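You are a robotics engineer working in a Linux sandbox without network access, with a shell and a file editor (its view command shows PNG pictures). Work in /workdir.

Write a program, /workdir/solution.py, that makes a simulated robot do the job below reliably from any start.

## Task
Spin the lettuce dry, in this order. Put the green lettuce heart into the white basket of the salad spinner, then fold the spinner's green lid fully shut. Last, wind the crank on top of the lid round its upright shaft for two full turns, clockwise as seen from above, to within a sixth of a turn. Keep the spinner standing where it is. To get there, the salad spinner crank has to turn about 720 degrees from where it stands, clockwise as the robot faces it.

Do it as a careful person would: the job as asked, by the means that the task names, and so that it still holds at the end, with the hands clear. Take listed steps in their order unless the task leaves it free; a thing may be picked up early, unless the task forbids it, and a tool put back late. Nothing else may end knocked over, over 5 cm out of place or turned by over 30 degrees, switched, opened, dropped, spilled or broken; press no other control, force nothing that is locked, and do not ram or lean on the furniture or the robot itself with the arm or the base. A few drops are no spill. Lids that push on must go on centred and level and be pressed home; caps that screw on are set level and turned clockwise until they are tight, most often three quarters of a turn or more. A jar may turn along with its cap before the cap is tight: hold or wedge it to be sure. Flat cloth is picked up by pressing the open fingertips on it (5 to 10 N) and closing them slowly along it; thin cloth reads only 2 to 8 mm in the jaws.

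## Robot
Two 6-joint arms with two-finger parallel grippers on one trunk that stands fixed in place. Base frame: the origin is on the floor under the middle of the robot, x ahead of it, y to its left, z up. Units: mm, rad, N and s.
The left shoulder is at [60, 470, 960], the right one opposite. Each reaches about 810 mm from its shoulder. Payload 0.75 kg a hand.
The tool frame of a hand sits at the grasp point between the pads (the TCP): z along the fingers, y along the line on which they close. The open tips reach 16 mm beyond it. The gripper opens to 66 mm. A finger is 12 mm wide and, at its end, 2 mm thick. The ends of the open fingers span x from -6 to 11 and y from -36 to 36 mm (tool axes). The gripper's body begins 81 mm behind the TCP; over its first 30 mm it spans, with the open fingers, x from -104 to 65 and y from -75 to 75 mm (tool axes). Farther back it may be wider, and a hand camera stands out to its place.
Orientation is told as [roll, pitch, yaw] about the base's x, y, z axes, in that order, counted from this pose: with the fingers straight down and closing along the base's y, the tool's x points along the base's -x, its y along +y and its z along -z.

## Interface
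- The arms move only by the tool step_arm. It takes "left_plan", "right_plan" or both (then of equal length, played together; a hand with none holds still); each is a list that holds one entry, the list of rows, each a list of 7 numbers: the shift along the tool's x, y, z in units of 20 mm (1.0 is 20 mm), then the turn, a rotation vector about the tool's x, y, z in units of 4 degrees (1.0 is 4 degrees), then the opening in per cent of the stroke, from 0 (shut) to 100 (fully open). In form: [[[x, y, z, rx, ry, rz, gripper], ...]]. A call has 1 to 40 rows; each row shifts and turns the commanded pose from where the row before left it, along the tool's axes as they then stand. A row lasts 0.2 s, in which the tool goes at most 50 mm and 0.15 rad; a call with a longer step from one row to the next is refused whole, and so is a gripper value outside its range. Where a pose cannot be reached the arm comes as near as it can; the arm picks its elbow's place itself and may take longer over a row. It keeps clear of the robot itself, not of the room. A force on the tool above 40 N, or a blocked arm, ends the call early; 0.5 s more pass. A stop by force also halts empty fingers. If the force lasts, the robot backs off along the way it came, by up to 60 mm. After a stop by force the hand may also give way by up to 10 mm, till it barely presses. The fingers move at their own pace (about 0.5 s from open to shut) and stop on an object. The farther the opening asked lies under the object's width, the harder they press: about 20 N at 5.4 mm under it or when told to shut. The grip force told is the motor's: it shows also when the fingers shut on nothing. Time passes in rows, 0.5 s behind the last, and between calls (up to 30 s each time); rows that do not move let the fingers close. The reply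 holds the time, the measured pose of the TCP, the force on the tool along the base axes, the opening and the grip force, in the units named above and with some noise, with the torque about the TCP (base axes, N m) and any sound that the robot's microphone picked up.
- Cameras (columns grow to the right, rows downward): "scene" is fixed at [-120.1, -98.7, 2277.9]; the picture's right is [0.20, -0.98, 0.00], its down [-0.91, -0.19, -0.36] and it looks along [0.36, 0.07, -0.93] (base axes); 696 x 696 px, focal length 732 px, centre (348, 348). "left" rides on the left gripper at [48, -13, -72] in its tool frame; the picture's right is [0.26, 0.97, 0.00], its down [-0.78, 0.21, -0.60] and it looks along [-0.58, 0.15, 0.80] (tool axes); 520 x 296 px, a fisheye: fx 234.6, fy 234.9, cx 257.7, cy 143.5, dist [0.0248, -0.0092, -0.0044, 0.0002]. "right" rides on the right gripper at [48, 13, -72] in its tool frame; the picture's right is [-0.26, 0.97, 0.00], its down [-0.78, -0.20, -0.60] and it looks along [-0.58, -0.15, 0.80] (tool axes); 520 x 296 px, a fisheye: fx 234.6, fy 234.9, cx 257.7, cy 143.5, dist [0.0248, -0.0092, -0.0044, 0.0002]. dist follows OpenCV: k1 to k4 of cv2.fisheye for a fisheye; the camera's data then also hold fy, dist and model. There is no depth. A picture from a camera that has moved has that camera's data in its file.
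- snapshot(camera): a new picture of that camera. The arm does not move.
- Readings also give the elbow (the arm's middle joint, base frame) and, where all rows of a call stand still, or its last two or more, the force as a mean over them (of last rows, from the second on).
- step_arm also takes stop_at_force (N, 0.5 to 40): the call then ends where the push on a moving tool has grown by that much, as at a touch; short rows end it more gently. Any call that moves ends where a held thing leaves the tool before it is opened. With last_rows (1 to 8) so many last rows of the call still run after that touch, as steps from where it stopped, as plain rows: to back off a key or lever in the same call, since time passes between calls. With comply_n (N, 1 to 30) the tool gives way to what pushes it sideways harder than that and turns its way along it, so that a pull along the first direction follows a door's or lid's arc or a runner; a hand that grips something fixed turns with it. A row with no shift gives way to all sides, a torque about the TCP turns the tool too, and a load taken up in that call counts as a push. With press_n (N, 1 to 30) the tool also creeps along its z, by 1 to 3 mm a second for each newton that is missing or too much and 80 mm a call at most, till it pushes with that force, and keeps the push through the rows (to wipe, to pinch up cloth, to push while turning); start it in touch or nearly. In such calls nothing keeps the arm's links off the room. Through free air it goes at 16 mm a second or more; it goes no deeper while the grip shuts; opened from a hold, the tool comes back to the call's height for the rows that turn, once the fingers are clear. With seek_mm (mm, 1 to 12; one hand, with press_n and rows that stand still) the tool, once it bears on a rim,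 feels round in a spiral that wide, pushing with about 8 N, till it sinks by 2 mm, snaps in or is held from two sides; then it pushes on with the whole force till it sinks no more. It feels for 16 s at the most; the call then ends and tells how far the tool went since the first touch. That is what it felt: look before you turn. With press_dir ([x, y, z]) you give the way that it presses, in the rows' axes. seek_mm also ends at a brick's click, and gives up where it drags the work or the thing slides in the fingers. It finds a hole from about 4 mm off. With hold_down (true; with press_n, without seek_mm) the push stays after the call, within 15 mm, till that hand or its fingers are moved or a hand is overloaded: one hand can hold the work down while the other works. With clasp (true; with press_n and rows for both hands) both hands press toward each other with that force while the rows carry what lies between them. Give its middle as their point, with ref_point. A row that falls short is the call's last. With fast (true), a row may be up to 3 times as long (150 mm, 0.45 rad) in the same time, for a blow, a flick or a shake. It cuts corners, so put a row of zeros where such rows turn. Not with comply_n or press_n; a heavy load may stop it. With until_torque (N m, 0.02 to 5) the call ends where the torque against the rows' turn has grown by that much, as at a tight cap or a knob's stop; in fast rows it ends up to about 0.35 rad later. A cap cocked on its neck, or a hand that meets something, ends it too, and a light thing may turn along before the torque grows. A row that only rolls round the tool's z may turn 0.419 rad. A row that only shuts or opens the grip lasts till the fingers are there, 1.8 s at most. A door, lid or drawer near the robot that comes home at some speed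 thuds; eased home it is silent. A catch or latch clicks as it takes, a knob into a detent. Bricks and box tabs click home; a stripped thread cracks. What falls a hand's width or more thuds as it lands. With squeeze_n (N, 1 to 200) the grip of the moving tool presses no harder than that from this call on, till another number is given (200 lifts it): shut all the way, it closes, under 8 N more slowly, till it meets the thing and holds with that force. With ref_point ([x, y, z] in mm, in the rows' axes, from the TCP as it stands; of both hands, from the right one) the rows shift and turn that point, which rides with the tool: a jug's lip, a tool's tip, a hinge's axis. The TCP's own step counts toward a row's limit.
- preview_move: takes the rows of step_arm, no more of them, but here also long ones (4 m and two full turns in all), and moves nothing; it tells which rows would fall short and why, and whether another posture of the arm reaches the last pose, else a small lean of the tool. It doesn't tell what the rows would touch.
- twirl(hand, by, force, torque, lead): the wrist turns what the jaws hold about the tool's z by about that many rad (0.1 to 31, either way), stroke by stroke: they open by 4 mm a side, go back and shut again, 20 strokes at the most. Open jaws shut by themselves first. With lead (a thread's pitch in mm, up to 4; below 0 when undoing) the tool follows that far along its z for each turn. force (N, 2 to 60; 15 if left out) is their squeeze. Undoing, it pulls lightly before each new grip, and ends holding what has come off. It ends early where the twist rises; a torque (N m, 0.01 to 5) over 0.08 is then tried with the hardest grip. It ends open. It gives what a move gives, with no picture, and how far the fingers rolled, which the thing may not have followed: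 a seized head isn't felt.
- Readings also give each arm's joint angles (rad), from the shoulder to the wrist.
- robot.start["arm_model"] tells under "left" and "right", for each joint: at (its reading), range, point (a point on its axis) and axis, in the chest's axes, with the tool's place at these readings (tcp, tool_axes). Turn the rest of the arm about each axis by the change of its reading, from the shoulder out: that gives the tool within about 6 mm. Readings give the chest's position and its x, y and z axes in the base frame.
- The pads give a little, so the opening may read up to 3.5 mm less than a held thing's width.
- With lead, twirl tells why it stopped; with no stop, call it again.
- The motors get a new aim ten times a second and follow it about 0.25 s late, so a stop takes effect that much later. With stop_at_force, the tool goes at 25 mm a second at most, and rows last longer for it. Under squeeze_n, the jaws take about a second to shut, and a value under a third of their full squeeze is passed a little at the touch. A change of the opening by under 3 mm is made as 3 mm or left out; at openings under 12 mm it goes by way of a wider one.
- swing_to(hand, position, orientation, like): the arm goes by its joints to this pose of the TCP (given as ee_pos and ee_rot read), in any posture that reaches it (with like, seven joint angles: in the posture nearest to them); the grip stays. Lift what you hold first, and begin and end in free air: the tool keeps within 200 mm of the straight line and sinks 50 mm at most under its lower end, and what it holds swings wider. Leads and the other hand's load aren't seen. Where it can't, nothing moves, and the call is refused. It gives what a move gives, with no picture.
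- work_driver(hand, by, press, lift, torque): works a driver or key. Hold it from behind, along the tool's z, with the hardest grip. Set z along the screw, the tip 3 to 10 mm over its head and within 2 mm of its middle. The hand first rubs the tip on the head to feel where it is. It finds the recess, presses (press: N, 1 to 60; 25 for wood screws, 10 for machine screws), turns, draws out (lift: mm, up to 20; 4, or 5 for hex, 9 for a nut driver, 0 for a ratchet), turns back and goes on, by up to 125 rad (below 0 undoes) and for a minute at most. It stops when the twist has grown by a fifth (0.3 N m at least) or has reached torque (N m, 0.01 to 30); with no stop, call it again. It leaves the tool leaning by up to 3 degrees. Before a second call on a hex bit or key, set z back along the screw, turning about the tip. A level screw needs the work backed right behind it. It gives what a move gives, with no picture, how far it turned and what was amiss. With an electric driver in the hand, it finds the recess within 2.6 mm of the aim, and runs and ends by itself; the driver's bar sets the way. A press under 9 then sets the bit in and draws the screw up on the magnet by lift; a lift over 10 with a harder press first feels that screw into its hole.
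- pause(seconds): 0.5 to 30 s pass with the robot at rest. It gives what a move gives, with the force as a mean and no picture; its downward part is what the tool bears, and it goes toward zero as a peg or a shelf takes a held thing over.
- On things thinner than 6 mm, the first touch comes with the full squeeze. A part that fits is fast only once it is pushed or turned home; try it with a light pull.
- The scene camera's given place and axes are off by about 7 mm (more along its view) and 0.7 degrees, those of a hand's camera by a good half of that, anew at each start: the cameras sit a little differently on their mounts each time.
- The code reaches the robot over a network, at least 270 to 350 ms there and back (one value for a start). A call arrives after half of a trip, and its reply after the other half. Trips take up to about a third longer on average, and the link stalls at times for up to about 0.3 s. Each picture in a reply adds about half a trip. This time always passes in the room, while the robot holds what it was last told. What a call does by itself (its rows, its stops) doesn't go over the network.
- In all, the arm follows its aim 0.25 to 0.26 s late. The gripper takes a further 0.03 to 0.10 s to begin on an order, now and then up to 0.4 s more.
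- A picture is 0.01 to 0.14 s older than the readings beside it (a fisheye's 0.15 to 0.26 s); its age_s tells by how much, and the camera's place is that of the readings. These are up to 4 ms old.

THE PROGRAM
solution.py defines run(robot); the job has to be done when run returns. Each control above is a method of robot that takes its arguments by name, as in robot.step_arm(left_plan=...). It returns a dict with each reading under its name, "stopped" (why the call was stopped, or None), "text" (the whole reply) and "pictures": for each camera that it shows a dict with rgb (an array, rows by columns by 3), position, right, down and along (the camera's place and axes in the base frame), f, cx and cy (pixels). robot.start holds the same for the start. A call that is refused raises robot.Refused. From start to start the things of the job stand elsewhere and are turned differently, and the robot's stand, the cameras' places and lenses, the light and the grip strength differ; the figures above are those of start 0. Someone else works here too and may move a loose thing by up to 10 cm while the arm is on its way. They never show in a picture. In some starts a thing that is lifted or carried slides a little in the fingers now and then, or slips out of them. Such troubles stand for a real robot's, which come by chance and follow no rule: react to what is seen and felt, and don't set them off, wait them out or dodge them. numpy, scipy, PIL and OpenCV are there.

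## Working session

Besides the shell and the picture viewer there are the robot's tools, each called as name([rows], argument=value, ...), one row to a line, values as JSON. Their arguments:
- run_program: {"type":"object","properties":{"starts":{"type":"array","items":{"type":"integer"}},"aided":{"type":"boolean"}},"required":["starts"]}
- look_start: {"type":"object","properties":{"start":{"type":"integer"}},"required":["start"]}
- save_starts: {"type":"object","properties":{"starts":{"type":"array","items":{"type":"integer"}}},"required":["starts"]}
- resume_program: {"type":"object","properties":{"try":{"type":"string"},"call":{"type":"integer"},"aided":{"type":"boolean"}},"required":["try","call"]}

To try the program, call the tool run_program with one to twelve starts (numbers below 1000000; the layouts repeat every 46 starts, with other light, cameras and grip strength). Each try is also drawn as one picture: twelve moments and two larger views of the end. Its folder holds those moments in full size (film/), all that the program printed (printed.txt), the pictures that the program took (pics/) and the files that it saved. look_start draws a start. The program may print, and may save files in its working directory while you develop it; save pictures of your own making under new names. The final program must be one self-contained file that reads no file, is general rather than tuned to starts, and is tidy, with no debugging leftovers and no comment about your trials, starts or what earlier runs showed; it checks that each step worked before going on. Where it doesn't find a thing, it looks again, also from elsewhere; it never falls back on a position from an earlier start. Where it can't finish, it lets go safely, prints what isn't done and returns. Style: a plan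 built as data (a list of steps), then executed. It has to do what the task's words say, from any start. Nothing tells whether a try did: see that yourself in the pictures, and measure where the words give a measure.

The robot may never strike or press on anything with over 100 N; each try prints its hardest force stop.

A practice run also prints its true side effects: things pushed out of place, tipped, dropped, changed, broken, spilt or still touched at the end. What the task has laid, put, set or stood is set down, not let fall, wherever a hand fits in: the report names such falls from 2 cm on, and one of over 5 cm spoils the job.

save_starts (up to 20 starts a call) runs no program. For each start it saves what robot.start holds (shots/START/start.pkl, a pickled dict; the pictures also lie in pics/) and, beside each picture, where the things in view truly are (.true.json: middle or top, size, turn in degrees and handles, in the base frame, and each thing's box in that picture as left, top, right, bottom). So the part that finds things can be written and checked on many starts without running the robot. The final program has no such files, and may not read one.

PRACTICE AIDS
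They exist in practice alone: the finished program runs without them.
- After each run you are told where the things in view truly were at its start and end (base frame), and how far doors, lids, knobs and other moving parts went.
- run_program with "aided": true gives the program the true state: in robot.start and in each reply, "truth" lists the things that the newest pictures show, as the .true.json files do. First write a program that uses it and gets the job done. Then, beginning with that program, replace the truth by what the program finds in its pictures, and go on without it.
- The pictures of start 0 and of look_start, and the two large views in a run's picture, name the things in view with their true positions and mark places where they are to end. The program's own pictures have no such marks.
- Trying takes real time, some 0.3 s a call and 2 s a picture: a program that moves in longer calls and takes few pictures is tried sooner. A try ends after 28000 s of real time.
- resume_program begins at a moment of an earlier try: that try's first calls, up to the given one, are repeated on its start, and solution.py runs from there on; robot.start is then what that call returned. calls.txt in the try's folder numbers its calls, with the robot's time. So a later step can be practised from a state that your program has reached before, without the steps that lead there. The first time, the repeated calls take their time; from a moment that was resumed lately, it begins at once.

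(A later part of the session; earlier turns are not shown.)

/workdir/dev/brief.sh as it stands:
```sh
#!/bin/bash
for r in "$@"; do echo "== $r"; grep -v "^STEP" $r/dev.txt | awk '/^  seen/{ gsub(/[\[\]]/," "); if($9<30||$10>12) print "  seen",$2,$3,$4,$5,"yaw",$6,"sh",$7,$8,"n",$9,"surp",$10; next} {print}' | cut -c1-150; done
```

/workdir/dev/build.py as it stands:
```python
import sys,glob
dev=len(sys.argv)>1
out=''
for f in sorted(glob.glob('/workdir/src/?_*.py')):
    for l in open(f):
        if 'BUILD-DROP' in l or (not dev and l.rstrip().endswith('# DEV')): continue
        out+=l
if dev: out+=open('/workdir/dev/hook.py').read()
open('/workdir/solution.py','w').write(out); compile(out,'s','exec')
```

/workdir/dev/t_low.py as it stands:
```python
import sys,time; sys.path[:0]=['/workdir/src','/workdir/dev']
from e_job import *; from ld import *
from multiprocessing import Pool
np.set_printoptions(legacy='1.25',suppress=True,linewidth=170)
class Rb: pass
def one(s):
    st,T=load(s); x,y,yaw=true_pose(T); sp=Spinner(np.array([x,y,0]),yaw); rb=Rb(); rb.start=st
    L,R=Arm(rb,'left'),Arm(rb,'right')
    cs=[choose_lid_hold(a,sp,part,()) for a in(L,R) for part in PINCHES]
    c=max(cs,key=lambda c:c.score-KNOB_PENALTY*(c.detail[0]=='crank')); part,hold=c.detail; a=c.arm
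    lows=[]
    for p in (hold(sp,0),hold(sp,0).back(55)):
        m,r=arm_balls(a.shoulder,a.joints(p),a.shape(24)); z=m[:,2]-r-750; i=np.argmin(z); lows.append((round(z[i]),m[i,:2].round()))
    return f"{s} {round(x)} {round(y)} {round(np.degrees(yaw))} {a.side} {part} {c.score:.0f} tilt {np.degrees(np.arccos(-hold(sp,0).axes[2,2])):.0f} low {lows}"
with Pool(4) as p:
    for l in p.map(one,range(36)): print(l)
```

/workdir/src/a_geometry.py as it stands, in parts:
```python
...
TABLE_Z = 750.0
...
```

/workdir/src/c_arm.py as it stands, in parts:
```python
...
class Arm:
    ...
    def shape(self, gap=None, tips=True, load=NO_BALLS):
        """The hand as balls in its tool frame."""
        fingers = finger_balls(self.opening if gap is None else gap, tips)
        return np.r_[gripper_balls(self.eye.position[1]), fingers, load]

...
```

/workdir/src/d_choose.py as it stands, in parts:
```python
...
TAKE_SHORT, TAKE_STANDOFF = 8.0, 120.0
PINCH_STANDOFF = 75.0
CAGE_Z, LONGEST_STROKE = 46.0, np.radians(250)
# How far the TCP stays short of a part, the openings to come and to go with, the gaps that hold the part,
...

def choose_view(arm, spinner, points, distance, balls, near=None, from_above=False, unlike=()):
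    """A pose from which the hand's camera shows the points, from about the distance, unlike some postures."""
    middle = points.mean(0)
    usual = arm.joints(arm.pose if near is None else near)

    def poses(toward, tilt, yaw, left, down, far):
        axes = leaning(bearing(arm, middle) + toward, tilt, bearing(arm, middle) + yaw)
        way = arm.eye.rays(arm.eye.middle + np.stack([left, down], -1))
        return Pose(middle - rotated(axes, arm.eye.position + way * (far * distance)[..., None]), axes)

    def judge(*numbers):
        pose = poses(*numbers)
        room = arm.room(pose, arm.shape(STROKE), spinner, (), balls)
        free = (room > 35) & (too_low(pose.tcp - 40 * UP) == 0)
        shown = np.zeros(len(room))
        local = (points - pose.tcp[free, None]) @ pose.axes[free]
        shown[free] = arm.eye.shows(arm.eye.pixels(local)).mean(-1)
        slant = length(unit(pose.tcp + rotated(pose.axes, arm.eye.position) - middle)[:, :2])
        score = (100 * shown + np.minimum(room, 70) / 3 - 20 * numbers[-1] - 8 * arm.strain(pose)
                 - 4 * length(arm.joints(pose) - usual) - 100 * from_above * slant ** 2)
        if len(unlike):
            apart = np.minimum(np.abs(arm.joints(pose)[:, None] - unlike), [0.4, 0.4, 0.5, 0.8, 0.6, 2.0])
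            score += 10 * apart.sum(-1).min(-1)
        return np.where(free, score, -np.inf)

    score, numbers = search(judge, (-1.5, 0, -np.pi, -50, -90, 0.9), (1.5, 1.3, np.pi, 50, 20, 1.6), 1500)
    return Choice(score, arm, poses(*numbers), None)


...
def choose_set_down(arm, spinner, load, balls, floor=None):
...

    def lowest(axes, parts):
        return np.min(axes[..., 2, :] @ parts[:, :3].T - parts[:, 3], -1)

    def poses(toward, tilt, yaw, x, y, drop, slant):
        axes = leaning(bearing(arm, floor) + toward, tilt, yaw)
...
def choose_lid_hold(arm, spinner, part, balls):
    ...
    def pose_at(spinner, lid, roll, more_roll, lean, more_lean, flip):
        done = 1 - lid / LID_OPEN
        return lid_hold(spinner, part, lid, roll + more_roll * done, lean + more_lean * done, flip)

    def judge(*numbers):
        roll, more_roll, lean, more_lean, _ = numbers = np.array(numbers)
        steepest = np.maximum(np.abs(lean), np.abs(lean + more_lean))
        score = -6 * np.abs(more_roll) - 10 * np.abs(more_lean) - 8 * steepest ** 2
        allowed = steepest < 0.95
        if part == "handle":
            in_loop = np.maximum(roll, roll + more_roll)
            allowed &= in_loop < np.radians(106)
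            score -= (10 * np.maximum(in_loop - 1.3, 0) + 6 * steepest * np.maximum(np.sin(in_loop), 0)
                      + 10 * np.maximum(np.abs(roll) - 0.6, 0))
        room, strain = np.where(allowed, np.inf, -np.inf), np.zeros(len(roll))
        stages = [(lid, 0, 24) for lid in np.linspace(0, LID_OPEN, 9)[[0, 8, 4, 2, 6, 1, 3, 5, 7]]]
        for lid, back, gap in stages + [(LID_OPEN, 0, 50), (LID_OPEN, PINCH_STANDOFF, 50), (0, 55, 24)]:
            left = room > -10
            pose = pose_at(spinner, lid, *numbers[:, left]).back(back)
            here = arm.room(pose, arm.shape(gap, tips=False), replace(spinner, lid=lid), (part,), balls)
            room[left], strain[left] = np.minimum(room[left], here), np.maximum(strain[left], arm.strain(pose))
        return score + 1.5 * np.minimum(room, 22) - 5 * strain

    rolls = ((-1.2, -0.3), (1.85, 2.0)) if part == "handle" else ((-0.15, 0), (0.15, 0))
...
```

View /tmp/low.png

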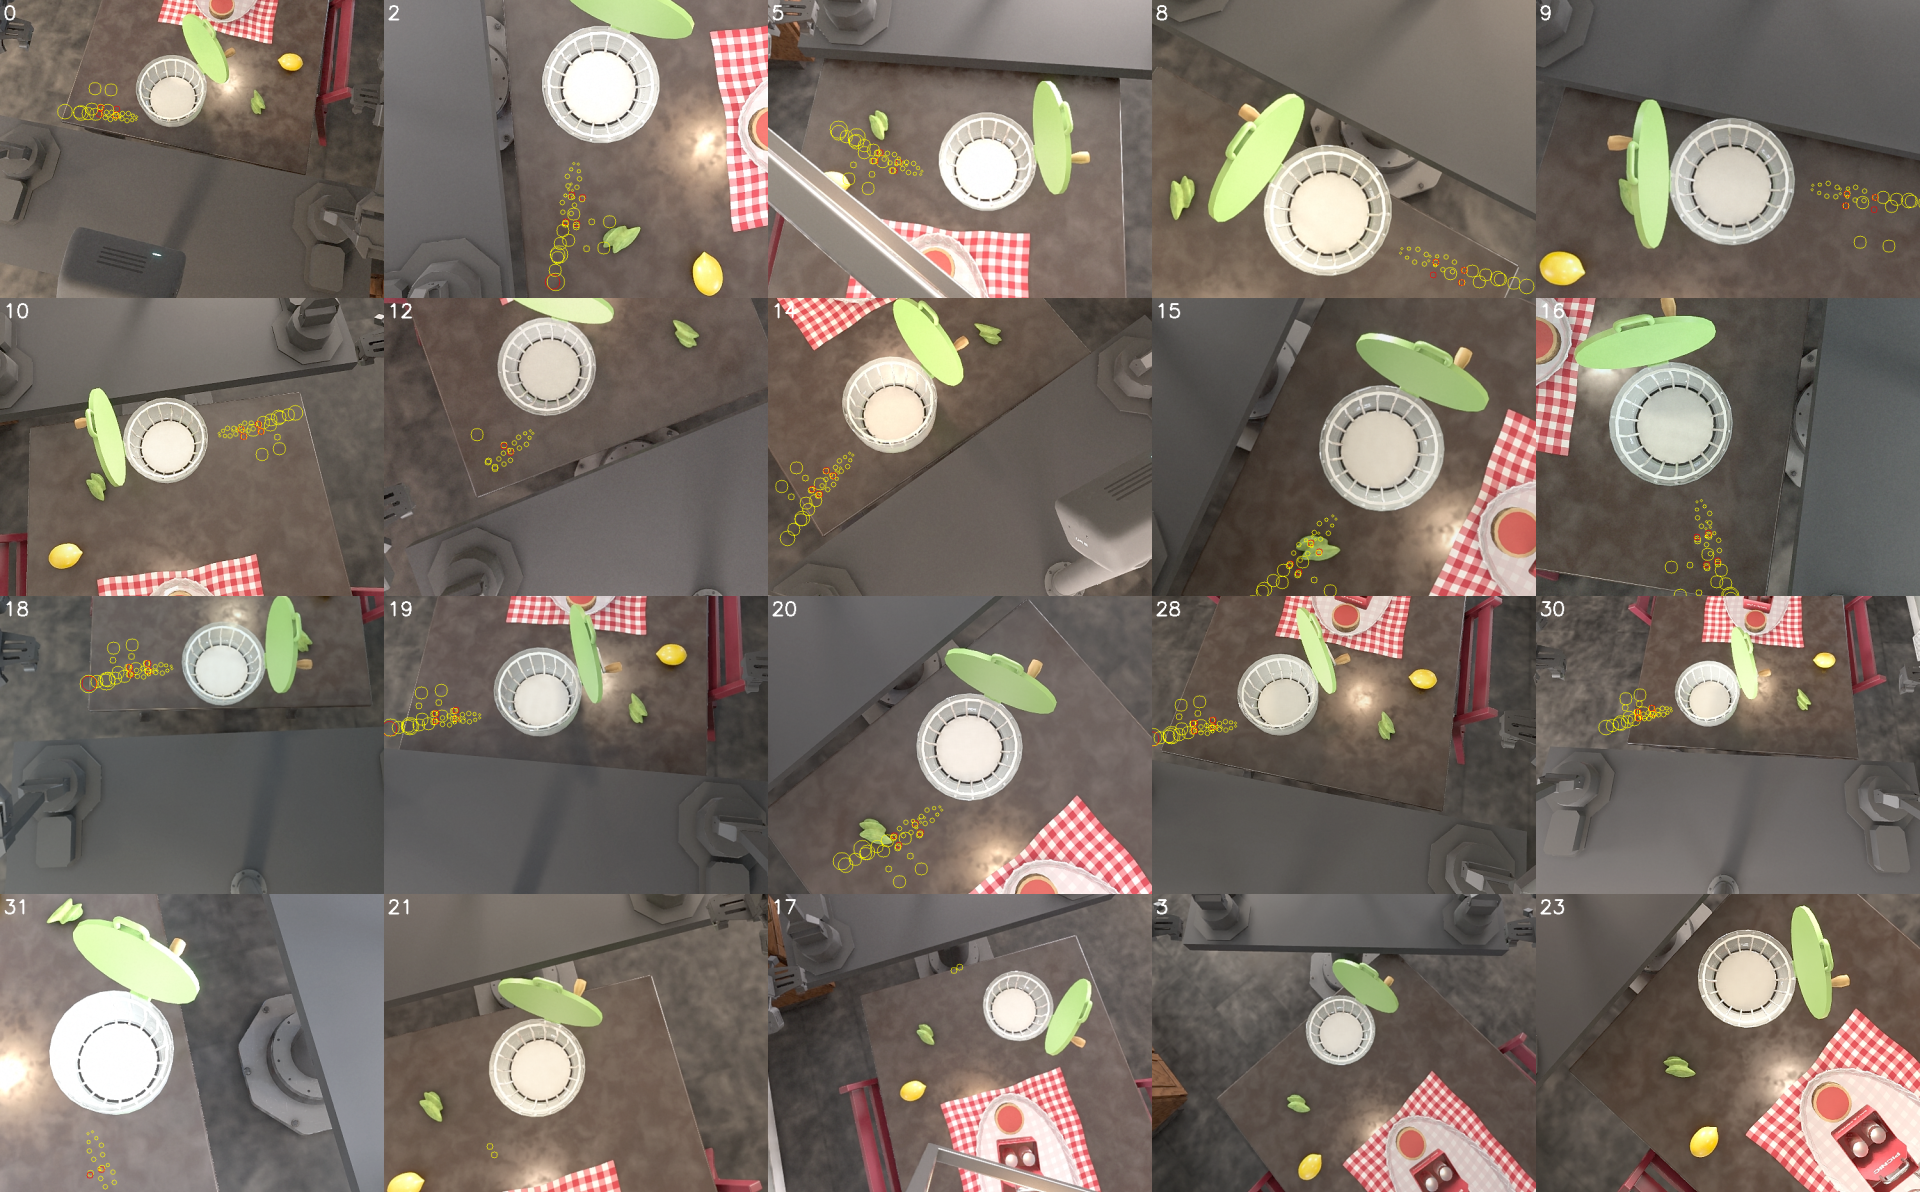

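```bash
cd /workdir && cp -r src /tmp/src_v3 && python3 - <<'E'
def edit(p,pairs):
    s=open(p).read()
    for old,new in pairs:
        assert s.count(old)==1,(p,s.count(old),old)
        s=s.replace(old,new)
    open(p,'w').write(s)
edit('src/d_choose.py',[
('''    def lowest(axes, parts):
        return np.min(axes[..., 2, :] @ parts[:, :3].T - parts[:, 3], -1)

''',''),
('''def choose_view(arm,''','''def lowest(axes, balls):
    """The height of the lowest point of balls that ride on a tool, from its TCP."""
    return np.min(axes[..., 2, :] @ balls[:, :3].T - balls[:, 3], -1)


def choose_view(arm,'''),
('''        return score + 1.5 * np.minimum(room, 22) - 5 * strain
''','''        shut = pose_at(spinner, 0, *numbers)
        height = shut.tcp[:, 2] + lowest(shut.axes, arm.shape(24)) - TABLE_Z
        return score + 1.5 * np.minimum(room, 22) - 5 * strain - np.maximum(OVER_CLUTTER - height, 0) / 5
'''),
('''PINCH_STANDOFF = 75.0
''','''PINCH_STANDOFF, OVER_CLUTTER = 75.0, 72.0
'''),
])
E
cd dev && sed -i 's/ tilt {np.degrees/ num {np.round(np.degrees(hold.__closure__[0].cell_contents[:4]))} tilt {np.degrees/' t_low.py && OMP_NUM_THREADS=1 python3 t_low.py
```

```text
0 369 73 -135 left handle 17 num [-52.  91.  21.   1.] tilt 55 low [(95, array([245., 275.])), (127, array([231., 317.]))]
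1 561 69 -2 left crank 29 num [ -9.   0. -37.   0.] tilt 37 low [(159, array([616.,  53.])), (203, array([583.,  59.]))]
2 398 -101 -26 right handle 21 num [-52.  75.  -3.  -0.] tilt 67 low [(76, array([ 320., -329.])), (98, array([ 300., -376.]))]
3 484 -9 56 right handle 22 num [37. 15. 42.  0.] tilt 54 low [(98, array([606., -87.])), (130, array([ 606., -132.]))]
4 458 60 100 left crank 33 num [-2.  0.  3. -0.] tilt 3 low [(157, array([436., 109.])), (212, array([436., 112.]))]
5 448 -75 11 right handle 21 num [-47.  69.  27.  -0.] tilt 70 low [(72, array([ 456., -310.])), (91, array([ 440., -360.]))]
6 447 48 101 left crank 33 num [-3.  0.  4.  0.] tilt 4 low [(157, array([424.,  96.])), (212, array([424., 100.]))]
7 531 71 -15 left crank 31 num [ -8.   0. -30.  -0.] tilt 31 low [(158, array([580.,  44.])), (205, array([554.,  55.]))]
8 347 6 174 left handle 20 num [-56.  77. -18.   0.] tilt 70 low [(72, array([347., 244.])), (91, array([335., 294.]))]
9 301 -24 -167 right handle 18 num [40. 58. -8. -0.] tilt 11 low [(102, array([272., 100.])), (156, array([265.,  91.]))]
10 323 -4 -175 left handle 19 num [-60.  81.  -7.  -0.] tilt 69 low [(72, array([293., 233.])), (92, array([281., 284.]))]
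11 361 13 -70 left handle 19 num [-31.  87.  29.  -1.] tilt 43 low [(98, array([226., -38.])), (138, array([191., -23.]))]
12 449 139 -127 left handle 18 num [-55.  91. -12.  -1.] tilt 56 low [(94, array([233., 246.])), (124, array([191., 262.]))]
13 392 105 75 left handle 19 num [36. 63. -3. -0.] tilt 9 low [(101, array([515.,  73.])), (156, array([508.,  78.]))]
14 368 70 -175 left handle 22 num [-47.  67. -14.   0.] tilt 71 low [(70, array([330., 305.])), (88, array([313., 354.]))]
15 441 -90 -3 right handle 20 num [-52.  73.  18.   0.] tilt 70 low [(72, array([ 403., -325.])), (91, array([ 384., -373.]))]
16 442 100 -159 left handle 20 num [-58.  80.  -6.   0.] tilt 69 low [(74, array([349., 322.])), (94, array([325., 367.]))]
17 466 106 -43 left handle 27 num [27. -0. 39. -0.] tilt 70 low [(75, array([274., -24.])), (94, array([222., -29.]))]
18 371 31 179 left handle 20 num [-54.  77. -17.   0.] tilt 69 low [(74, array([352., 269.])), (94, array([337., 318.]))]
19 362 3 -159 left handle 17 num [-67.  88.   5.   0.] tilt 69 low [(72, array([307., 237.])), (92, array([293., 286.]))]
20 402 -29 23 right handle 21 num [-36.  59.  37.  -1.] tilt 71 low [(71, array([ 446., -257.])), (89, array([ 432., -307.]))]
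21 438 20 58 right handle 24 num [32.  1. 45. -0.] tilt 67 low [(82, array([ 596., -148.])), (103, array([ 604., -198.]))]
22 350 42 -78 left handle 20 num [-33.  85.  25.  -1.] tilt 44 low [(97, array([209.,  11.])), (137, array([174.,  26.]))]
23 390 60 -38 left handle 28 num [35.  7. 27.  0.] tilt 54 low [(96, array([304., -53.])), (129, array([262., -66.]))]
24 478 114 75 left crank 33 num [-4.  0. -6. -0.] tilt 6 low [(157, array([480., 170.])), (212, array([478., 165.]))]
25 343 86 -92 left handle 22 num [-35.  85.  19.  -0.] tilt 44 low [(97, array([199.,  91.])), (137, array([166., 109.]))]
26 393 -24 -52 left handle 23 num [32. 21. 41. -1.] tilt 52 low [(98, array([ 281., -116.])), (132, array([ 239., -104.]))]
27 365 -68 -97 right handle 20 num [-40.  90. -17.   0.] tilt 43 low [(97, array([223., -50.])), (137, array([187., -62.]))]
28 426 106 -144 left handle 19 num [-56.  83.   3.  -0.] tilt 63 low [(84, array([309., 319.])), (109, array([283., 360.]))]
29 438 55 87 left crank 33 num [-4.  0. -6. -0.] tilt 6 low [(157, array([428., 110.])), (212, array([427., 104.]))]
30 393 89 -161 left handle 21 num [-54.  74.  -1.  -0.] tilt 70 low [(71, array([316., 315.])), (90, array([298., 364.]))]
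31 553 29 142 left handle 16 num [-36.  63. -53.   1.] tilt 73 low [(70, array([634., 239.])), (86, array([618., 289.]))]
32 392 78 95 left handle 23 num [ 36.  41. -28.  -0.] tilt 31 low [(101, array([541.,  89.])), (148, array([550., 115.]))]
33 405 35 -91 left handle 16 num [-56. 104.  19.  -0.] tilt 45 low [(97, array([262.,  37.])), (135, array([227.,  55.]))]
34 384 16 -69 left handle 19 num [-36.  84.  28.  -1.] tilt 49 low [(97, array([250., -37.])), (133, array([211., -26.]))]
35 436 60 75 left crank 33 num [ 6.  0.  5. -0.] tilt 5 low [(157, array([436., 111.])), (212, array([437., 116.]))]
```

```bash
cd /workdir && python3 dev/build.py dev; cat dev/faults.py >> solution.py; python3 -c "compile(open('solution.py').read(),'s','exec')"
```

```text
(no output)
```

run_program(starts=[138], aided=true)

```text
start 138: the program ran to its end; ended at 312 s after 143 calls; force stops 1, the hardest at 40 N; side effects: none; picture: runs/019_start138/film.png
truly, at the start (base frame, mm): lettuce heart middle [404.0, -215.0, 766.0]; salad spinner middle [375.0, 67.0, 806.0], turned -135.0 degrees; salad spinner lid middle [462.0, -20.0, 1001.0], turned to 95.0 degrees (shut 0.0, open 95.0); salad spinner crank middle [465.0, -76.0, 996.0], turned to 0.0 degrees (shut 0.0, open 360.0)
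truly, at the end (base frame, mm): lettuce heart middle [385.0, 95.0, 774.0]; salad spinner middle [367.0, 81.0, 806.0], turned -131.0 degrees; salad spinner lid middle [359.0, 87.0, 870.0], turned to -0.0 degrees (shut 0.0, open 95.0); salad spinner crank middle [331.0, 63.0, 912.0], turned to -731.1 degrees (shut 0.0, open 360.0)
truly, parts that move: salad spinner lid turns from 0 (shut) to 95 (open) degrees: 95 at the start, -0 to 95 on the way, -0 at the end; salad spinner crank turns from 0 (shut) to 360 (open) degrees: 0 at the start, -731.1 to 0.3 on the way, -731.1 at the end; salad spinner basket turns from 0 (shut) to 360 (open) degrees: 0.1 at the start, -2193.3 to 0.8 on the way, -2193.3 at the end
set the lettuce down in the basket: the spinner has been moved
Done: the lettuce is in the basket, the lid is shut and the crank has made two turns.
```

```bash
cd /workdir && bash dev/brief.sh runs/019_start138 | grep -v "^      lag" | head -60; python3 dev/build.py dev
```

```text
== runs/019_start138
  cwd /workdir/runs/019_start138
  FAULT kind 0
  FAULT after find_lettuce
  room 18 right right
  lettuce [ 407. -215.  768.] -160.0 [67. 50.] 79
  lettuce [ 399. -213.  768.] -164.0 [74. 43.] 9
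  lettuce [ 397. -212.  768.] -164.0 [71. 43.] 2
  FAULT after pick_lettuce
set the lettuce down in the basket: the spinner has been moved
  room 20 right right
  ! 42 ['stopped in row 3 (right hand): the force on the tool passed its limit at 40 N (the readings are from after the stop); the commanded pose is n
  lid left handle 17
  pinch 7.4 [ 1.7 -0.6 -3.7]
  fold 77.0 [-0.4  1.  -2.2] 7.0
  fold 56.0 [ 1.1 -0.3 -3.1] 7.0
  fold 38.0 [ 1.6 -0.2  0.1] 7.0
  fold 20.0 [0.7 1.1 1.7] 7.4
  fold 4.0 [0.9 0.9 1.5] 7.0
  ! 61 ['heard: click']
  shut click 0 [0.6 1.  0.2] 7.0
  shut click 4 [ 1.6 -0.2 -1.9] 7.0
  shut click 8 [ 2.5 -1.3 -3.6] 6.6
  shut click 12 [ 3.8 -2.7 -5.5] 5.9
  shut click 16 [ 4.1 -3.4 -6.7] 5.9
  shut click 20 [ 5.3 -4.4 -9.1] 5.1
  shut click 24 [  6.5  -5.  -10.6] 4.7
  crank 0.0 1.38
  wound 0.0 1.38
  crank 2.0 1.21
  wound 2.0 1.21
  stroke -250.0 1 34
  seen left -1.2 0.6 -0. yaw -0.1 sh 0.59 0. n 23. surp 0
  seen left -0.4 -0.4 -0. yaw -0.0 sh 0.74 0. n 26. surp 0
  crank 104.0 1.46
  wound -256.0 1.46
  crank 102.0 1.29
  wound -258.0 1.29
  stroke -189.0 -1 34
  seen left -0.1 0. 0. yaw 0.0 sh 0.87 0. n 27. surp 0
  seen left -1. 0.6 0. yaw -0.5 sh 0.71 0. n 20. surp 0
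  crank -96.0 1.35
  wound -456.0 1.35
  crank -91.0 1.12
  wound -451.0 1.12
  stroke -173.0 1 34
  seen left 0. -0.5 -0. yaw -0.2 sh 0.88 0. n 29. surp 1
  crank 93.0 1.49
  wound -627.0 1.49
  crank 91.0 1.24
  wound -629.0 1.24
  stroke -91.0 -1 34
  seen left 0.1 -0.1 -0. yaw -0.0 sh 0.86 0. n 24. surp 0
  seen left -0.5 -0.7 -0. yaw 1.3 sh 0.66 0. n 21. surp 0
  crank -13.0 1.1
  wound -733.0 1.1
Done: the lettuce is in the basket, the lid is shut and the crank has made two turns.
```

run_program(starts=[140,143,146,147,148,150,157,158,169,152], aided=true)

```text
start 140: the program ran to its end; ended at 263 s after 122 calls; force stops 0; side effects: none; picture: runs/020_start140/film.png
truly, at the start (base frame, mm): lettuce heart middle [404.0, -415.0, 766.0]; salad spinner middle [402.0, -94.0, 806.0], turned -26.0 degrees; salad spinner lid middle [456.0, 17.0, 1001.0], turned to 95.0 degrees (shut 0.0, open 95.0); salad spinner crank middle [509.0, 38.0, 996.0], turned to 0.0 degrees (shut 0.0, open 360.0)
truly, at the end (base frame, mm): salad spinner middle [397.0, -94.0, 806.0], turned -23.0 degrees; salad spinner lid middle [393.0, -103.0, 870.0], turned to -0.0 degrees (shut 0.0, open 95.0); salad spinner crank middle [426.0, -122.0, 912.0], turned to -729.8 degrees (shut 0.0, open 360.0)
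truly, parts that move: salad spinner lid turns from 0 (shut) to 95 (open) degrees: 95 at the start, -0 to 95 on the way, -0 at the end; salad spinner crank turns from 0 (shut) to 360 (open) degrees: 0 at the start, -729.8 to 0.2 on the way, -729.8 at the end; salad spinner basket turns from 0 (shut) to 360 (open) degrees: 0.1 at the start, -2189.5 to 0.5 on the way, -2189.5 at the end
Done: the lettuce is in the basket, the lid is shut and the crank has made two turns.

start 143: the program ran to its end; ended at 252 s after 124 calls; force stops 0; side effects: none; picture: runs/020_start143/film.png
truly, at the start (base frame, mm): lettuce heart middle [354.0, -365.0, 766.0]; salad spinner middle [446.0, -67.0, 806.0], turned 11.0 degrees; salad spinner lid middle [423.0, 54.0, 1001.0], turned to 95.0 degrees (shut 0.0, open 95.0); salad spinner crank middle [453.0, 103.0, 996.0], turned to 0.0 degrees (shut 0.0, open 360.0); lemon middle [521.0, -457.0, 779.0]
truly, at the end (base frame, mm): salad spinner middle [449.0, -70.0, 806.0], turned 10.0 degrees; salad spinner lid middle [451.0, -80.0, 870.0], turned to -0.0 degrees (shut 0.0, open 95.0); salad spinner crank middle [488.0, -74.0, 912.0], turned to -725.0 degrees (shut 0.0, open 360.0); lemon middle [521.0, -457.0, 779.0]
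truly, parts that move: salad spinner lid turns from 0 (shut) to 95 (open) degrees: 95 at the start, -0 to 95 on the way, -0 at the end; salad spinner crank turns from 0 (shut) to 360 (open) degrees: 0 at the start, -725 to 0.2 on the way, -725 at the end; salad spinner basket turns from 0 (shut) to 360 (open) degrees: 0.1 at the start, -2175 to 0.5 on the way, -2175 at the end
Done: the lettuce is in the basket, the lid is shut and the crank has made two turns.

start 146: the program ran to its end; ended at 339 s after 146 calls; force stops 0; side effects: none; picture: runs/020_start146/film.png
truly, at the start (base frame, mm): lettuce heart middle [454.0, -265.0, 766.0]; salad spinner middle [346.0, -2.0, 806.0], turned 174.0 degrees; salad spinner lid middle [333.0, -125.0, 1001.0], turned to 95.0 degrees (shut 0.0, open 95.0); salad spinner crank middle [291.0, -163.0, 996.0], turned to 0.0 degrees (shut 0.0, open 360.0)
truly, at the end (base frame, mm): salad spinner middle [349.0, 3.0, 806.0], turned 177.0 degrees; salad spinner lid middle [350.0, 13.0, 870.0], turned to -0.0 degrees (shut 0.0, open 95.0); salad spinner crank middle [312.0, 18.0, 912.0], turned to -728.0 degrees (shut 0.0, open 360.0)
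truly, parts that move: salad spinner lid turns from 0 (shut) to 95 (open) degrees: 95 at the start, -0 to 95 on the way, -0 at the end; salad spinner crank turns from 0 (shut) to 360 (open) degrees: 0 at the start, -728 to 0.3 on the way, -728 at the end; salad spinner basket turns from 0 (shut) to 360 (open) degrees: 0.1 at the start, -2184.1 to 0.8 on the way, -2184.1 at the end
Done: the lettuce is in the basket, the lid is shut and the crank has made two turns.

start 147: the program ran to its end; ended at 289 s after 131 calls; force stops 3, the hardest at 40 N; side effects: none; picture: runs/020_start147/film.png
truly, at the start (base frame, mm): lettuce heart middle [354.0, -215.0, 766.0]; salad spinner middle [303.0, -32.0, 806.0], turned -167.0 degrees; salad spinner lid middle [330.0, -152.0, 1001.0], turned to 95.0 degrees (shut 0.0, open 95.0); salad spinner crank middle [303.0, -202.0, 995.0], turned to 0.6 degrees (shut 0.0, open 360.0)
truly, at the end (base frame, mm): lettuce heart middle [273.0, -76.0, 774.0]; salad spinner middle [300.0, -67.0, 806.0], turned 146.0 degrees; salad spinner lid middle [306.0, -59.0, 870.0], turned to -0.0 degrees (shut 0.0, open 95.0); salad spinner crank middle [286.0, -27.0, 912.0], turned to -747.7 degrees (shut 0.0, open 360.0)
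truly, parts that move: salad spinner lid turns from 0 (shut) to 95 (open) degrees: 95 at the start, -0 to 95 on the way, -0 at the end; salad spinner crank turns from 0 (shut) to 360 (open) degrees: 0.6 at the start, -747.7 to 0.9 on the way, -747.7 at the end; salad spinner basket turns from 0 (shut) to 360 (open) degrees: 1.7 at the start, -2243 to 2.6 on the way, -2243 at the end
wind the crank two turns clockwise: right arm: out of reach
Done: the lettuce is in the basket, the lid is shut and the crank has made two turns.

start 148: the program ran to its end; ended at 624 s after 223 calls; force stops 1, the hardest at 40 N; side effects: salad spinner tipped; lettuce on the floor; salad spinner was pushed out of place; salad spinner was dropped, not set down; picture: runs/020_start148/film.png
truly, at the start (base frame, mm): lettuce heart middle [404.0, -215.0, 766.0]; salad spinner middle [324.0, -12.0, 806.0], turned -175.0 degrees; salad spinner lid middle [334.0, -135.0, 1001.0], turned to 95.0 degrees (shut 0.0, open 95.0); salad spinner crank middle [300.0, -180.0, 996.0], turned to 0.0 degrees (shut 0.0, open 360.0)
truly, at the end (base frame, mm): lettuce heart middle [41.0, 724.0, 19.0]; salad spinner middle [713.0, 486.0, 104.0], turned -138.0 degrees
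truly, parts that move: salad spinner lid turns from 0 (shut) to 95 (open) degrees: 95 at the start, 0 to 95 on the way, 0 at the end; salad spinner crank turns from 0 (shut) to 360 (open) degrees: 0 at the start, -1.5 to 0.6 on the way, -1.5 at the end; salad spinner basket turns from 0 (shut) to 360 (open) degrees: 0.1 at the start, 0.1 to 1.9 on the way, 1.9 at the end
fold the lid shut: left arm: stopped in row 6 (left hand): the force on the tool passed its limit at 40 N (the readings are from after the stop); the commanded pose is now the measured one
find the spinner: left arm: stopped in row 13 (left hand): the arm was blocked (hand on something outside); the commanded pose is now the measured one
find the spinner: no spinner in sight
find the spinner: no spinner in sight
find the spinner: no spinner in sight
find the spinner: no spinner in sight
find the spinner: no spinner in sight
Not done: find the spinner; find the lettuce; share out the work between the hands; pick up the lettuce; pass the lettuce to the hand that fits into the basket; set the lettuce down in the basket; fold the lid shut; wind the crank two turns clockwise; take the hands clear

start 150: the program ran to its end; ended at 317 s after 146 calls; force stops 0; side effects: none; picture: runs/020_start150/film.png
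truly, at the start (base frame, mm): lettuce heart middle [404.0, -215.0, 766.0]; salad spinner middle [455.0, 134.0, 806.0], turned -127.0 degrees; salad spinner lid middle [554.0, 60.0, 1001.0], turned to 95.0 degrees (shut 0.0, open 95.0); salad spinner crank middle [565.0, 5.0, 996.0], turned to 0.0 degrees (shut 0.0, open 360.0)
truly, at the end (base frame, mm): lettuce heart middle [418.0, 114.0, 774.0]; salad spinner middle [454.0, 135.0, 806.0], turned -127.0 degrees; salad spinner lid middle [447.0, 141.0, 870.0], turned to -0.0 degrees (shut 0.0, open 95.0); salad spinner crank middle [420.0, 115.0, 912.0], turned to -731.5 degrees (shut 0.0, open 360.0)
truly, parts that move: salad spinner lid turns from 0 (shut) to 95 (open) degrees: 95 at the start, -0 to 95 on the way, -0 at the end; salad spinner crank turns from 0 (shut) to 360 (open) degrees: 0 at the start, -731.5 to 0.2 on the way, -731.5 at the end; salad spinner basket turns from 0 (shut) to 360 (open) degrees: 0.1 at the start, -2194.5 to 0.6 on the way, -2194.5 at the end
Done: the lettuce is in the basket, the lid is shut and the crank has made two turns.

start 157: the program ran to its end; ended at 285 s after 129 calls; force stops 0; side effects: none; picture: runs/020_start157/film.png
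truly, at the start (base frame, mm): lettuce heart middle [354.0, -265.0, 766.0]; salad spinner middle [365.0, -4.0, 806.0], turned -159.0 degrees; salad spinner lid middle [409.0, -120.0, 1001.0], turned to 95.0 degrees (shut 0.0, open 95.0); salad spinner crank middle [388.0, -173.0, 996.0], turned to 0.0 degrees (shut 0.0, open 360.0)
truly, at the end (base frame, mm): lettuce heart middle [356.0, -4.0, 774.0]; salad spinner middle [363.0, -5.0, 806.0], turned -161.0 degrees; salad spinner lid middle [360.0, 5.0, 870.0], turned to -0.0 degrees (shut 0.0, open 95.0); salad spinner crank middle [323.0, 0.0, 912.0], turned to -734.9 degrees (shut 0.0, open 360.0)
truly, parts that move: salad spinner lid turns from 0 (shut) to 95 (open) degrees: 95 at the start, -0 to 95 on the way, -0 at the end; salad spinner crank turns from 0 (shut) to 360 (open) degrees: 0 at the start, -734.9 to 2.3 on the way, -734.9 at the end; salad spinner basket turns from 0 (shut) to 360 (open) degrees: 0.1 at the start, -2204.8 to 7 on the way, -2204.8 at the end
Done: the lettuce is in the basket, the lid is shut and the crank has made two turns.

start 158: the program ran to its end; ended at 260 s after 125 calls; force stops 0; side effects: none; picture: runs/020_start158/film.png
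truly, at the start (base frame, mm): lettuce heart middle [404.0, -315.0, 766.0]; salad spinner middle [399.0, -22.0, 806.0], turned 23.0 degrees; salad spinner lid middle [351.0, 92.0, 1001.0], turned to 95.0 degrees (shut 0.0, open 95.0); salad spinner crank middle [369.0, 146.0, 996.0], turned to 0.0 degrees (shut 0.0, open 360.0)
truly, at the end (base frame, mm): salad spinner middle [403.0, -25.0, 806.0], turned 22.0 degrees; salad spinner lid middle [406.0, -34.0, 870.0], turned to -0.0 degrees (shut 0.0, open 95.0); salad spinner crank middle [443.0, -24.0, 912.0], turned to -729.6 degrees (shut 0.0, open 360.0)
truly, parts that move: salad spinner lid turns from 0 (shut) to 95 (open) degrees: 95 at the start, -0 to 95 on the way, -0 at the end; salad spinner crank turns from 0 (shut) to 360 (open) degrees: 0 at the start, -729.6 to 0.2 on the way, -729.6 at the end; salad spinner basket turns from 0 (shut) to 360 (open) degrees: 0.1 at the start, -2188.8 to 0.6 on the way, -2188.8 at the end
Done: the lettuce is in the basket, the lid is shut and the crank has made two turns.

start 169: the program ran to its end; ended at 324 s after 141 calls; force stops 0; side effects: none; picture: runs/020_start169/film.png
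truly, at the start (base frame, mm): lettuce heart middle [604.0, -315.0, 766.0]; salad spinner middle [548.0, 23.0, 806.0], turned 142.0 degrees; salad spinner lid middle [473.0, -75.0, 1001.0], turned to 95.0 degrees (shut 0.0, open 95.0); salad spinner crank middle [417.0, -85.0, 996.0], turned to 0.0 degrees (shut 0.0, open 360.0)
truly, at the end (base frame, mm): salad spinner middle [550.0, 27.0, 806.0], turned 145.0 degrees; salad spinner lid middle [556.0, 35.0, 870.0], turned to -0.0 degrees (shut 0.0, open 95.0); salad spinner crank middle [523.0, 55.0, 912.0], turned to -719.3 degrees (shut 0.0, open 360.0)
truly, parts that move: salad spinner lid turns from 0 (shut) to 95 (open) degrees: 95 at the start, -0 to 95 on the way, -0 at the end; salad spinner crank turns from 0 (shut) to 360 (open) degrees: 0 at the start, -719.3 to 0.1 on the way, -719.3 at the end; salad spinner basket turns from 0 (shut) to 360 (open) degrees: 0.1 at the start, -2157.9 to 0.4 on the way, -2157.9 at the end
Done: the lettuce is in the basket, the lid is shut and the crank has made two turns.

start 152: the program ran to its end; ended at 316 s after 142 calls; force stops 0; side effects: none; picture: runs/020_start152/film.png
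truly, at the start (base frame, mm): lettuce heart middle [404.0, -265.0, 766.0]; salad spinner middle [369.0, 62.0, 806.0], turned -175.0 degrees; salad spinner lid middle [379.0, -61.0, 1001.0], turned to 95.0 degrees (shut 0.0, open 95.0); salad spinner crank middle [345.0, -106.0, 996.0], turned to 0.0 degrees (shut 0.0, open 360.0)
truly, at the end (base frame, mm): lettuce heart middle [344.0, 36.0, 777.0]; salad spinner middle [371.0, 68.0, 806.0], turned -173.0 degrees; salad spinner lid middle [370.0, 78.0, 870.0], turned to -0.0 degrees (shut 0.0, open 95.0); salad spinner crank middle [332.0, 75.0, 912.0], turned to -725.3 degrees (shut 0.0, open 360.0)
truly, parts that move: salad spinner lid turns from 0 (shut) to 95 (open) degrees: 95 at the start, -0 to 95 on the way, -0 at the end; salad spinner crank turns from 0 (shut) to 360 (open) degrees: 0 at the start, -725.3 to 0.2 on the way, -725.3 at the end; salad spinner basket turns from 0 (shut) to 360 (open) degrees: 0.1 at the start, -2175.8 to 0.5 on the way, -2175.8 at the end
Done: the lettuce is in the basket, the lid is shut and the crank has made two turns.
```

```bash
cd /workdir && cut -c1-200 runs/020_start148/dev.txt | head -70; echo; cut -c1-230 runs/020_start148/moves.txt | awk '$1>=58 && $1<=100'
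```

```text
STEP find the spinner
STEP find the lettuce
STEP share out the work between the hands
  room 14 right left
  seen left [-7.9  8.4 -0.4] 0.1 [  0.96   0.96 216.  ] 2 dq [ 0.1  0.3 -0.1 -0.7  2.5  0.1] [-1.3  0.6 -1.7]
  seen left [-0.1 -0.2  0.2] 0.5 [  0.95   0.85 169.  ] 1 dq [-0.3  0.4 -0.1 -0.4  2.2 -0.9] [-0.3  0.6 -1.3]
  seen left [ 0.6  1.2 -0.3] 0.1 [  0.95   0.78 177.  ] 1 dq [-0.5  0.5 -0.2 -0.3  2.4 -1.2] [ 0.2  1.4 -1.7]
  seen right [5.7 2.8 0.2] 0.7 [  0.9    0.85 116.  ] 3 dq [-0.3  0.2  0.7  1.2  0.2  3.2] [1.  0.1 1.5]
  seen right [ 0.3 -0.1  0.2] 0.0 [  0.88   0.4  100.  ] 1 dq [-0.1  0.   0.8  1.3  0.2  3.5] [-0.6 -1.2  1.7]
  seen right [ 0.1 -0.4 -0.1] 0.1 [  0.9   1.  119. ] 2 dq [-0.3 -0.1  0.5  1.3  0.8  3.3] [-1.8 -2.3  3.3]
STEP pick up the lettuce
  lettuce [ 395. -215.  768.] -163.0 [77. 44.] 17
  lettuce [ 394. -215.  768.] -162.0 [74. 44.] 1
STEP pass the lettuce to the hand that fits into the basket
  held [-3.7  6.6 -0.8]
  held [-0.   0.7 -0.3]
STEP set the lettuce down in the basket
  seen left [-2.3  3.3 -0.4] 0.3 [ 0.85  0.87 57.  ] 5 dq [ 0.3  0.1 -0.3 -0.5  2.5 -1.2] [ 1.9 -0.6 -3.1]
STEP fold the lid shut
  lid left handle 20
  seen left [-0.3  0.3  0. ] 0.0 [  0.98   0.9  203.  ] 0 dq [ 0.3  0.1 -0.2 -0.5  2.6 -1.2] [ 2.1 -0.7 -3.3]
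  seen left [ 0.2  0.4 -0.2] -0.0 [  0.85   0.92 155.  ] 1 dq [ 0.3  0.3 -0.1 -0.4  2.6 -1.3] [ 2.4 -0.4 -3.4]
  pinch 5.7 [ 0.9 -2.7 -6. ]
  fold 77.0 [ 0.   0.5 -3.3] 5.7
  fold 56.0 [-1.6 -1.7  4.5] 5.2
  fold 38.0 [-2.9 -4.8 29.3] 4.9
  ! 61 ['stopped in row 6 (left hand): the force on the tool passed its limit at 40 N (the readings are from after the stop); the commanded pose is now the measured one']
fold the lid shut: left arm: stopped in row 6 (left hand): the force on the tool passed its limit at 40 N (the readings are from after the stop); the commanded pose is now the measured one
STEP find the spinner
  ! 66 ['stopped in row 13 (left hand): the arm was blocked (hand on something outside); the commanded pose is now the measured one']
find the spinner: left arm: stopped in row 13 (left hand): the arm was blocked (hand on something outside); the commanded pose is now the measured one
STEP find the spinner
  ! 73 ['heard: thud']
      lid 7.6 -1.3 [553.0, 567.0, 80.0] -34.0 16
  ! 75 ['heard: click']
      lid 0.0 None [713.0, 486.0, 104.0] -138.0 83
find the spinner: no spinner in sight
STEP find the spinner
      lid 0.0 None [713.0, 486.0, 104.0] -138.0 83
      lid 0.0 None [713.0, 486.0, 104.0] -138.0 83
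find the spinner: no spinner in sight
STEP find the spinner
      lid 0.0 None [713.0, 486.0, 104.0] -138.0 83
      lid 0.0 None [713.0, 486.0, 104.0] -138.0 83
find the spinner: no spinner in sight
STEP find the spinner
      lid 0.0 None [713.0, 486.0, 104.0] -138.0 83
      lid 0.0 None [713.0, 486.0, 104.0] -138.0 83
find the spinner: no spinner in sight
STEP find the spinner
      lid 0.0 None [713.0, 486.0, 104.0] -138.0 83
find the spinner: no spinner in sight
Not done: find the spinner; find the lettuce; share out the work between the hands; pick up the lettuce; pass the lettuce to the hand that fits into the basket; set the lettuce down in the basket; fol

58 t149.6 left step_arm n7 [ 321.9  -56.2 1121.4] miss [ 0.   0.5 -3.3] F[11.1, -18.8, 4.3] gap 5.7 []
59 t151.8 left step_arm n7 [ 311.5   28.3 1087.9] miss [-1.6 -1.7  4.5] F[10.5, -18.9, 0.8] gap 5.2 []
60 t154.1 left step_arm n6 [ 304.4   83.5 1054.2] miss [-2.9 -4.8 29.3] F[6.2, -18.8, 7.5] gap 4.9 []
61 t156.1 left step_arm n6 [ 303.4  105.5 1029.4] miss [ -0.1 -20.5  78.1] F[-1.4, 4.6, -0.5] gap 5.2 ['stopped in row 6 (left hand): the force on the tool passed its limit at 40 N (the readings are from after the stop); the comma
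62 t157.5 left step_arm n2 [ 303.3  104.6 1035.5] miss [-0.  -0.9  6.1] F[-2.8, 4.4, 4.1] gap 21.6 []
63 t159.8 left step_arm n7 [ 293.4  153.7 1047. ] miss [ 0.2 -0.9 -4.8] F[10.3, -14.7, -7.0] gap 22.6 []
64 t161.3 left step_arm n3 [ 293.   155.2 1049.3] miss [-0.2  0.6 -2.5] F[2.5, -7.5, -13.2] gap 22.6 []
65 t162.3 left swing_to n0 [ 292.6  154.7 1047.9] miss [-0.6  0.1 -3.9] F[2.3, -2.9, 2.4] gap 22.6 []
66 t165.8 left step_arm n19 [ 279.6  307.  1125.3] miss [ -20.8 -163.5  -32.6] F[1.1, 5.6, 14.5] gap 21.8 ['stopped in row 13 (left hand): the arm was blocked (hand on something outside); the commanded pose is now the measured one
67 t166.9 left swing_to n0 [ 280.   306.7 1125.6] miss [ 0.4 -0.3  0.2] F[-3.9, 2.1, 0.5] gap 21.6 []
68 t170.1 left step_arm n11 [ 300.9  465.3 1151.1] miss [ 0.5 -5.2 -6.8] F[-10.2, 0.1, -25.4] gap 22.4 []
69 truth e heart [325.0, 697.0, 837.0]    | spinner [274.0, 687.0, 874.0] -179.0 16  | ner lid 95.0   [[310.0, 474.0, 1160.0]] |  basket 1.6   
70 t175.2 right step_arm n14 [ 372.5 -264.9  968.4] miss [-1.9 -0.3 -2.1] F[2.4, -1.1, 5.1] gap 66.0 []
71 truth e heart [324.0, 699.0, 838.0]    | spinner [272.0, 688.0, 875.0] -179.0 16  | ner lid 95.0   [[311.0, 475.0, 1161.0]] | r crank 0.6   [[244.0, 467.0, 1016.0]] |  basket 1.7   
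72 t181.4 right step_arm n14 [ 298.1 -472.1 1154.3] miss [-2.4 -1.6 -4.3] F[1.9, 0.7, -8.1] gap 66.0 []
73 t185.2 left step_arm n14 [ 299.   177.3 1029.1] miss [-0.1  1.2 -4.1] F[-6.2, 6.6, -2.0] gap 66.0 ['heard: thud']
74 truth e heart [38.0, 720.0, 20.0]    | spinner [553.0, 567.0, 80.0] -34.0 16  | ner lid 7.6   [[498.0, 435.0, 181.0]] | r crank -1.3   [[627.0, 525.0, 194.0]]
75 t191.5 left step_arm n14 [ 298.6  471.5 1156.6] miss [-1.8  1.  -1.3] F[-1.9, -0.5, -9.0] gap 66.0 ['heard: click']
76 t194.7 right step_arm n11 [ 300.7 -403.4 1052.1] miss [-0.6 -1.9 -1.4] F[1.1, -1.0, 6.4] gap 66.0 []
77 truth e heart [41.0, 724.0, 19.0]   
78 t200.4 right step_arm n11 [ 299.5 -470.6 1156. ] miss [-1.  -0.1 -2.6] F[2.0, -0.3, -8.1] gap 66.0 []
79 t202.8 left step_arm n7 [ 348.6  373.1 1090.2] miss [-2.2 -0.1 -3.3] F[1.2, 1.0, 5.9] gap 66.0 []
80 truth e heart [41.0, 724.0, 19.0]    | spinner [713.0, 486.0, 104.0] -138.0 83 
81 t207.9 left step_arm n7 [ 301.2  471.  1157. ] miss [ 0.8  0.5 -0.9] F[2.0, -1.3, -7.8] gap 66.0 []
82 t211.7 right step_arm n14 [ 482.3 -227.7  974.3] miss [-1.2  1.4 -3.4] F[-16.5, -5.4, -0.7] gap 66.0 []
83 truth e heart [41.0, 724.0, 19.0]    | spinner [713.0, 486.0, 104.0] -138.0 83 
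84 t218.1 right step_arm n14 [ 299.9 -472.5 1158.4] miss [-0.6 -2.  -0.2] F[2.3, 1.9, -7.5] gap 66.0 []
85 t221.9 left step_arm n14 [446.3 192.6 973.5] miss [-2.2  2.2 -8.3] F[-14.2, 8.1, -1.9] gap 66.0 []
86 truth 
87 t228.2 left step_arm n14 [ 299.8  472.1 1157.4] miss [-0.6  1.6 -0.5] F[2.3, -0.7, -8.3] gap 66.0 []
88 t231.5 right step_arm n11 [ 447.8 -374.9 1025. ] miss [-1.7 -2.7 -0.8] F[1.5, -0.6, 6.8] gap 66.0 []
89 truth 
90 t237.1 right step_arm n11 [ 297.5 -469.2 1155.4] miss [-3.   1.3 -3.2] F[2.4, -1.0, -7.9] gap 66.0 []
91 t240.1 left step_arm n10 [ 454.1  315.3 1045.8] miss [-3.4  1.4 -4.1] F[-12.4, 5.0, -5.0] gap 66.0 []
93 t245.7 left step_arm n10 [ 300.2  471.1 1155.5] miss [-0.2  0.6 -2.4] F[2.1, -0.4, -8.3] gap 66.0 []
94 t248.5 right step_arm n9 [ 268.  -390.8 1066. ] miss [-2.2  1.  -0.8] F[9.8, 5.9, 6.8] gap 66.0 []
95 truth 
96 t253.8 right step_arm n9 [ 297.4 -470.9 1157.9] miss [-3.1 -0.4 -0.7] F[-8.9, 0.2, -10.9] gap 66.0 []
97 t255.9 left step_arm n5 [ 273.1  423.3 1082.9] miss [-1.3  0.8  0.2] F[10.1, -0.1, 7.7] gap 66.0 []
98 truth spinner [713.0, 486.0, 104.0] -138.0 83  | ner lid 0.0   [[642.0, 382.0, 203.0]]
99 t260.4 left step_arm n5 [ 298.5  469.2 1158.2] miss [-1.9 -1.3  0.3] F[-8.0, -0.4, -10.3] gap 66.0 []
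100 truth spinner [713.0, 486.0, 104.0] -138.0 83  | ner lid 0.0   [[642.0, 382.0, 203.0]]
```

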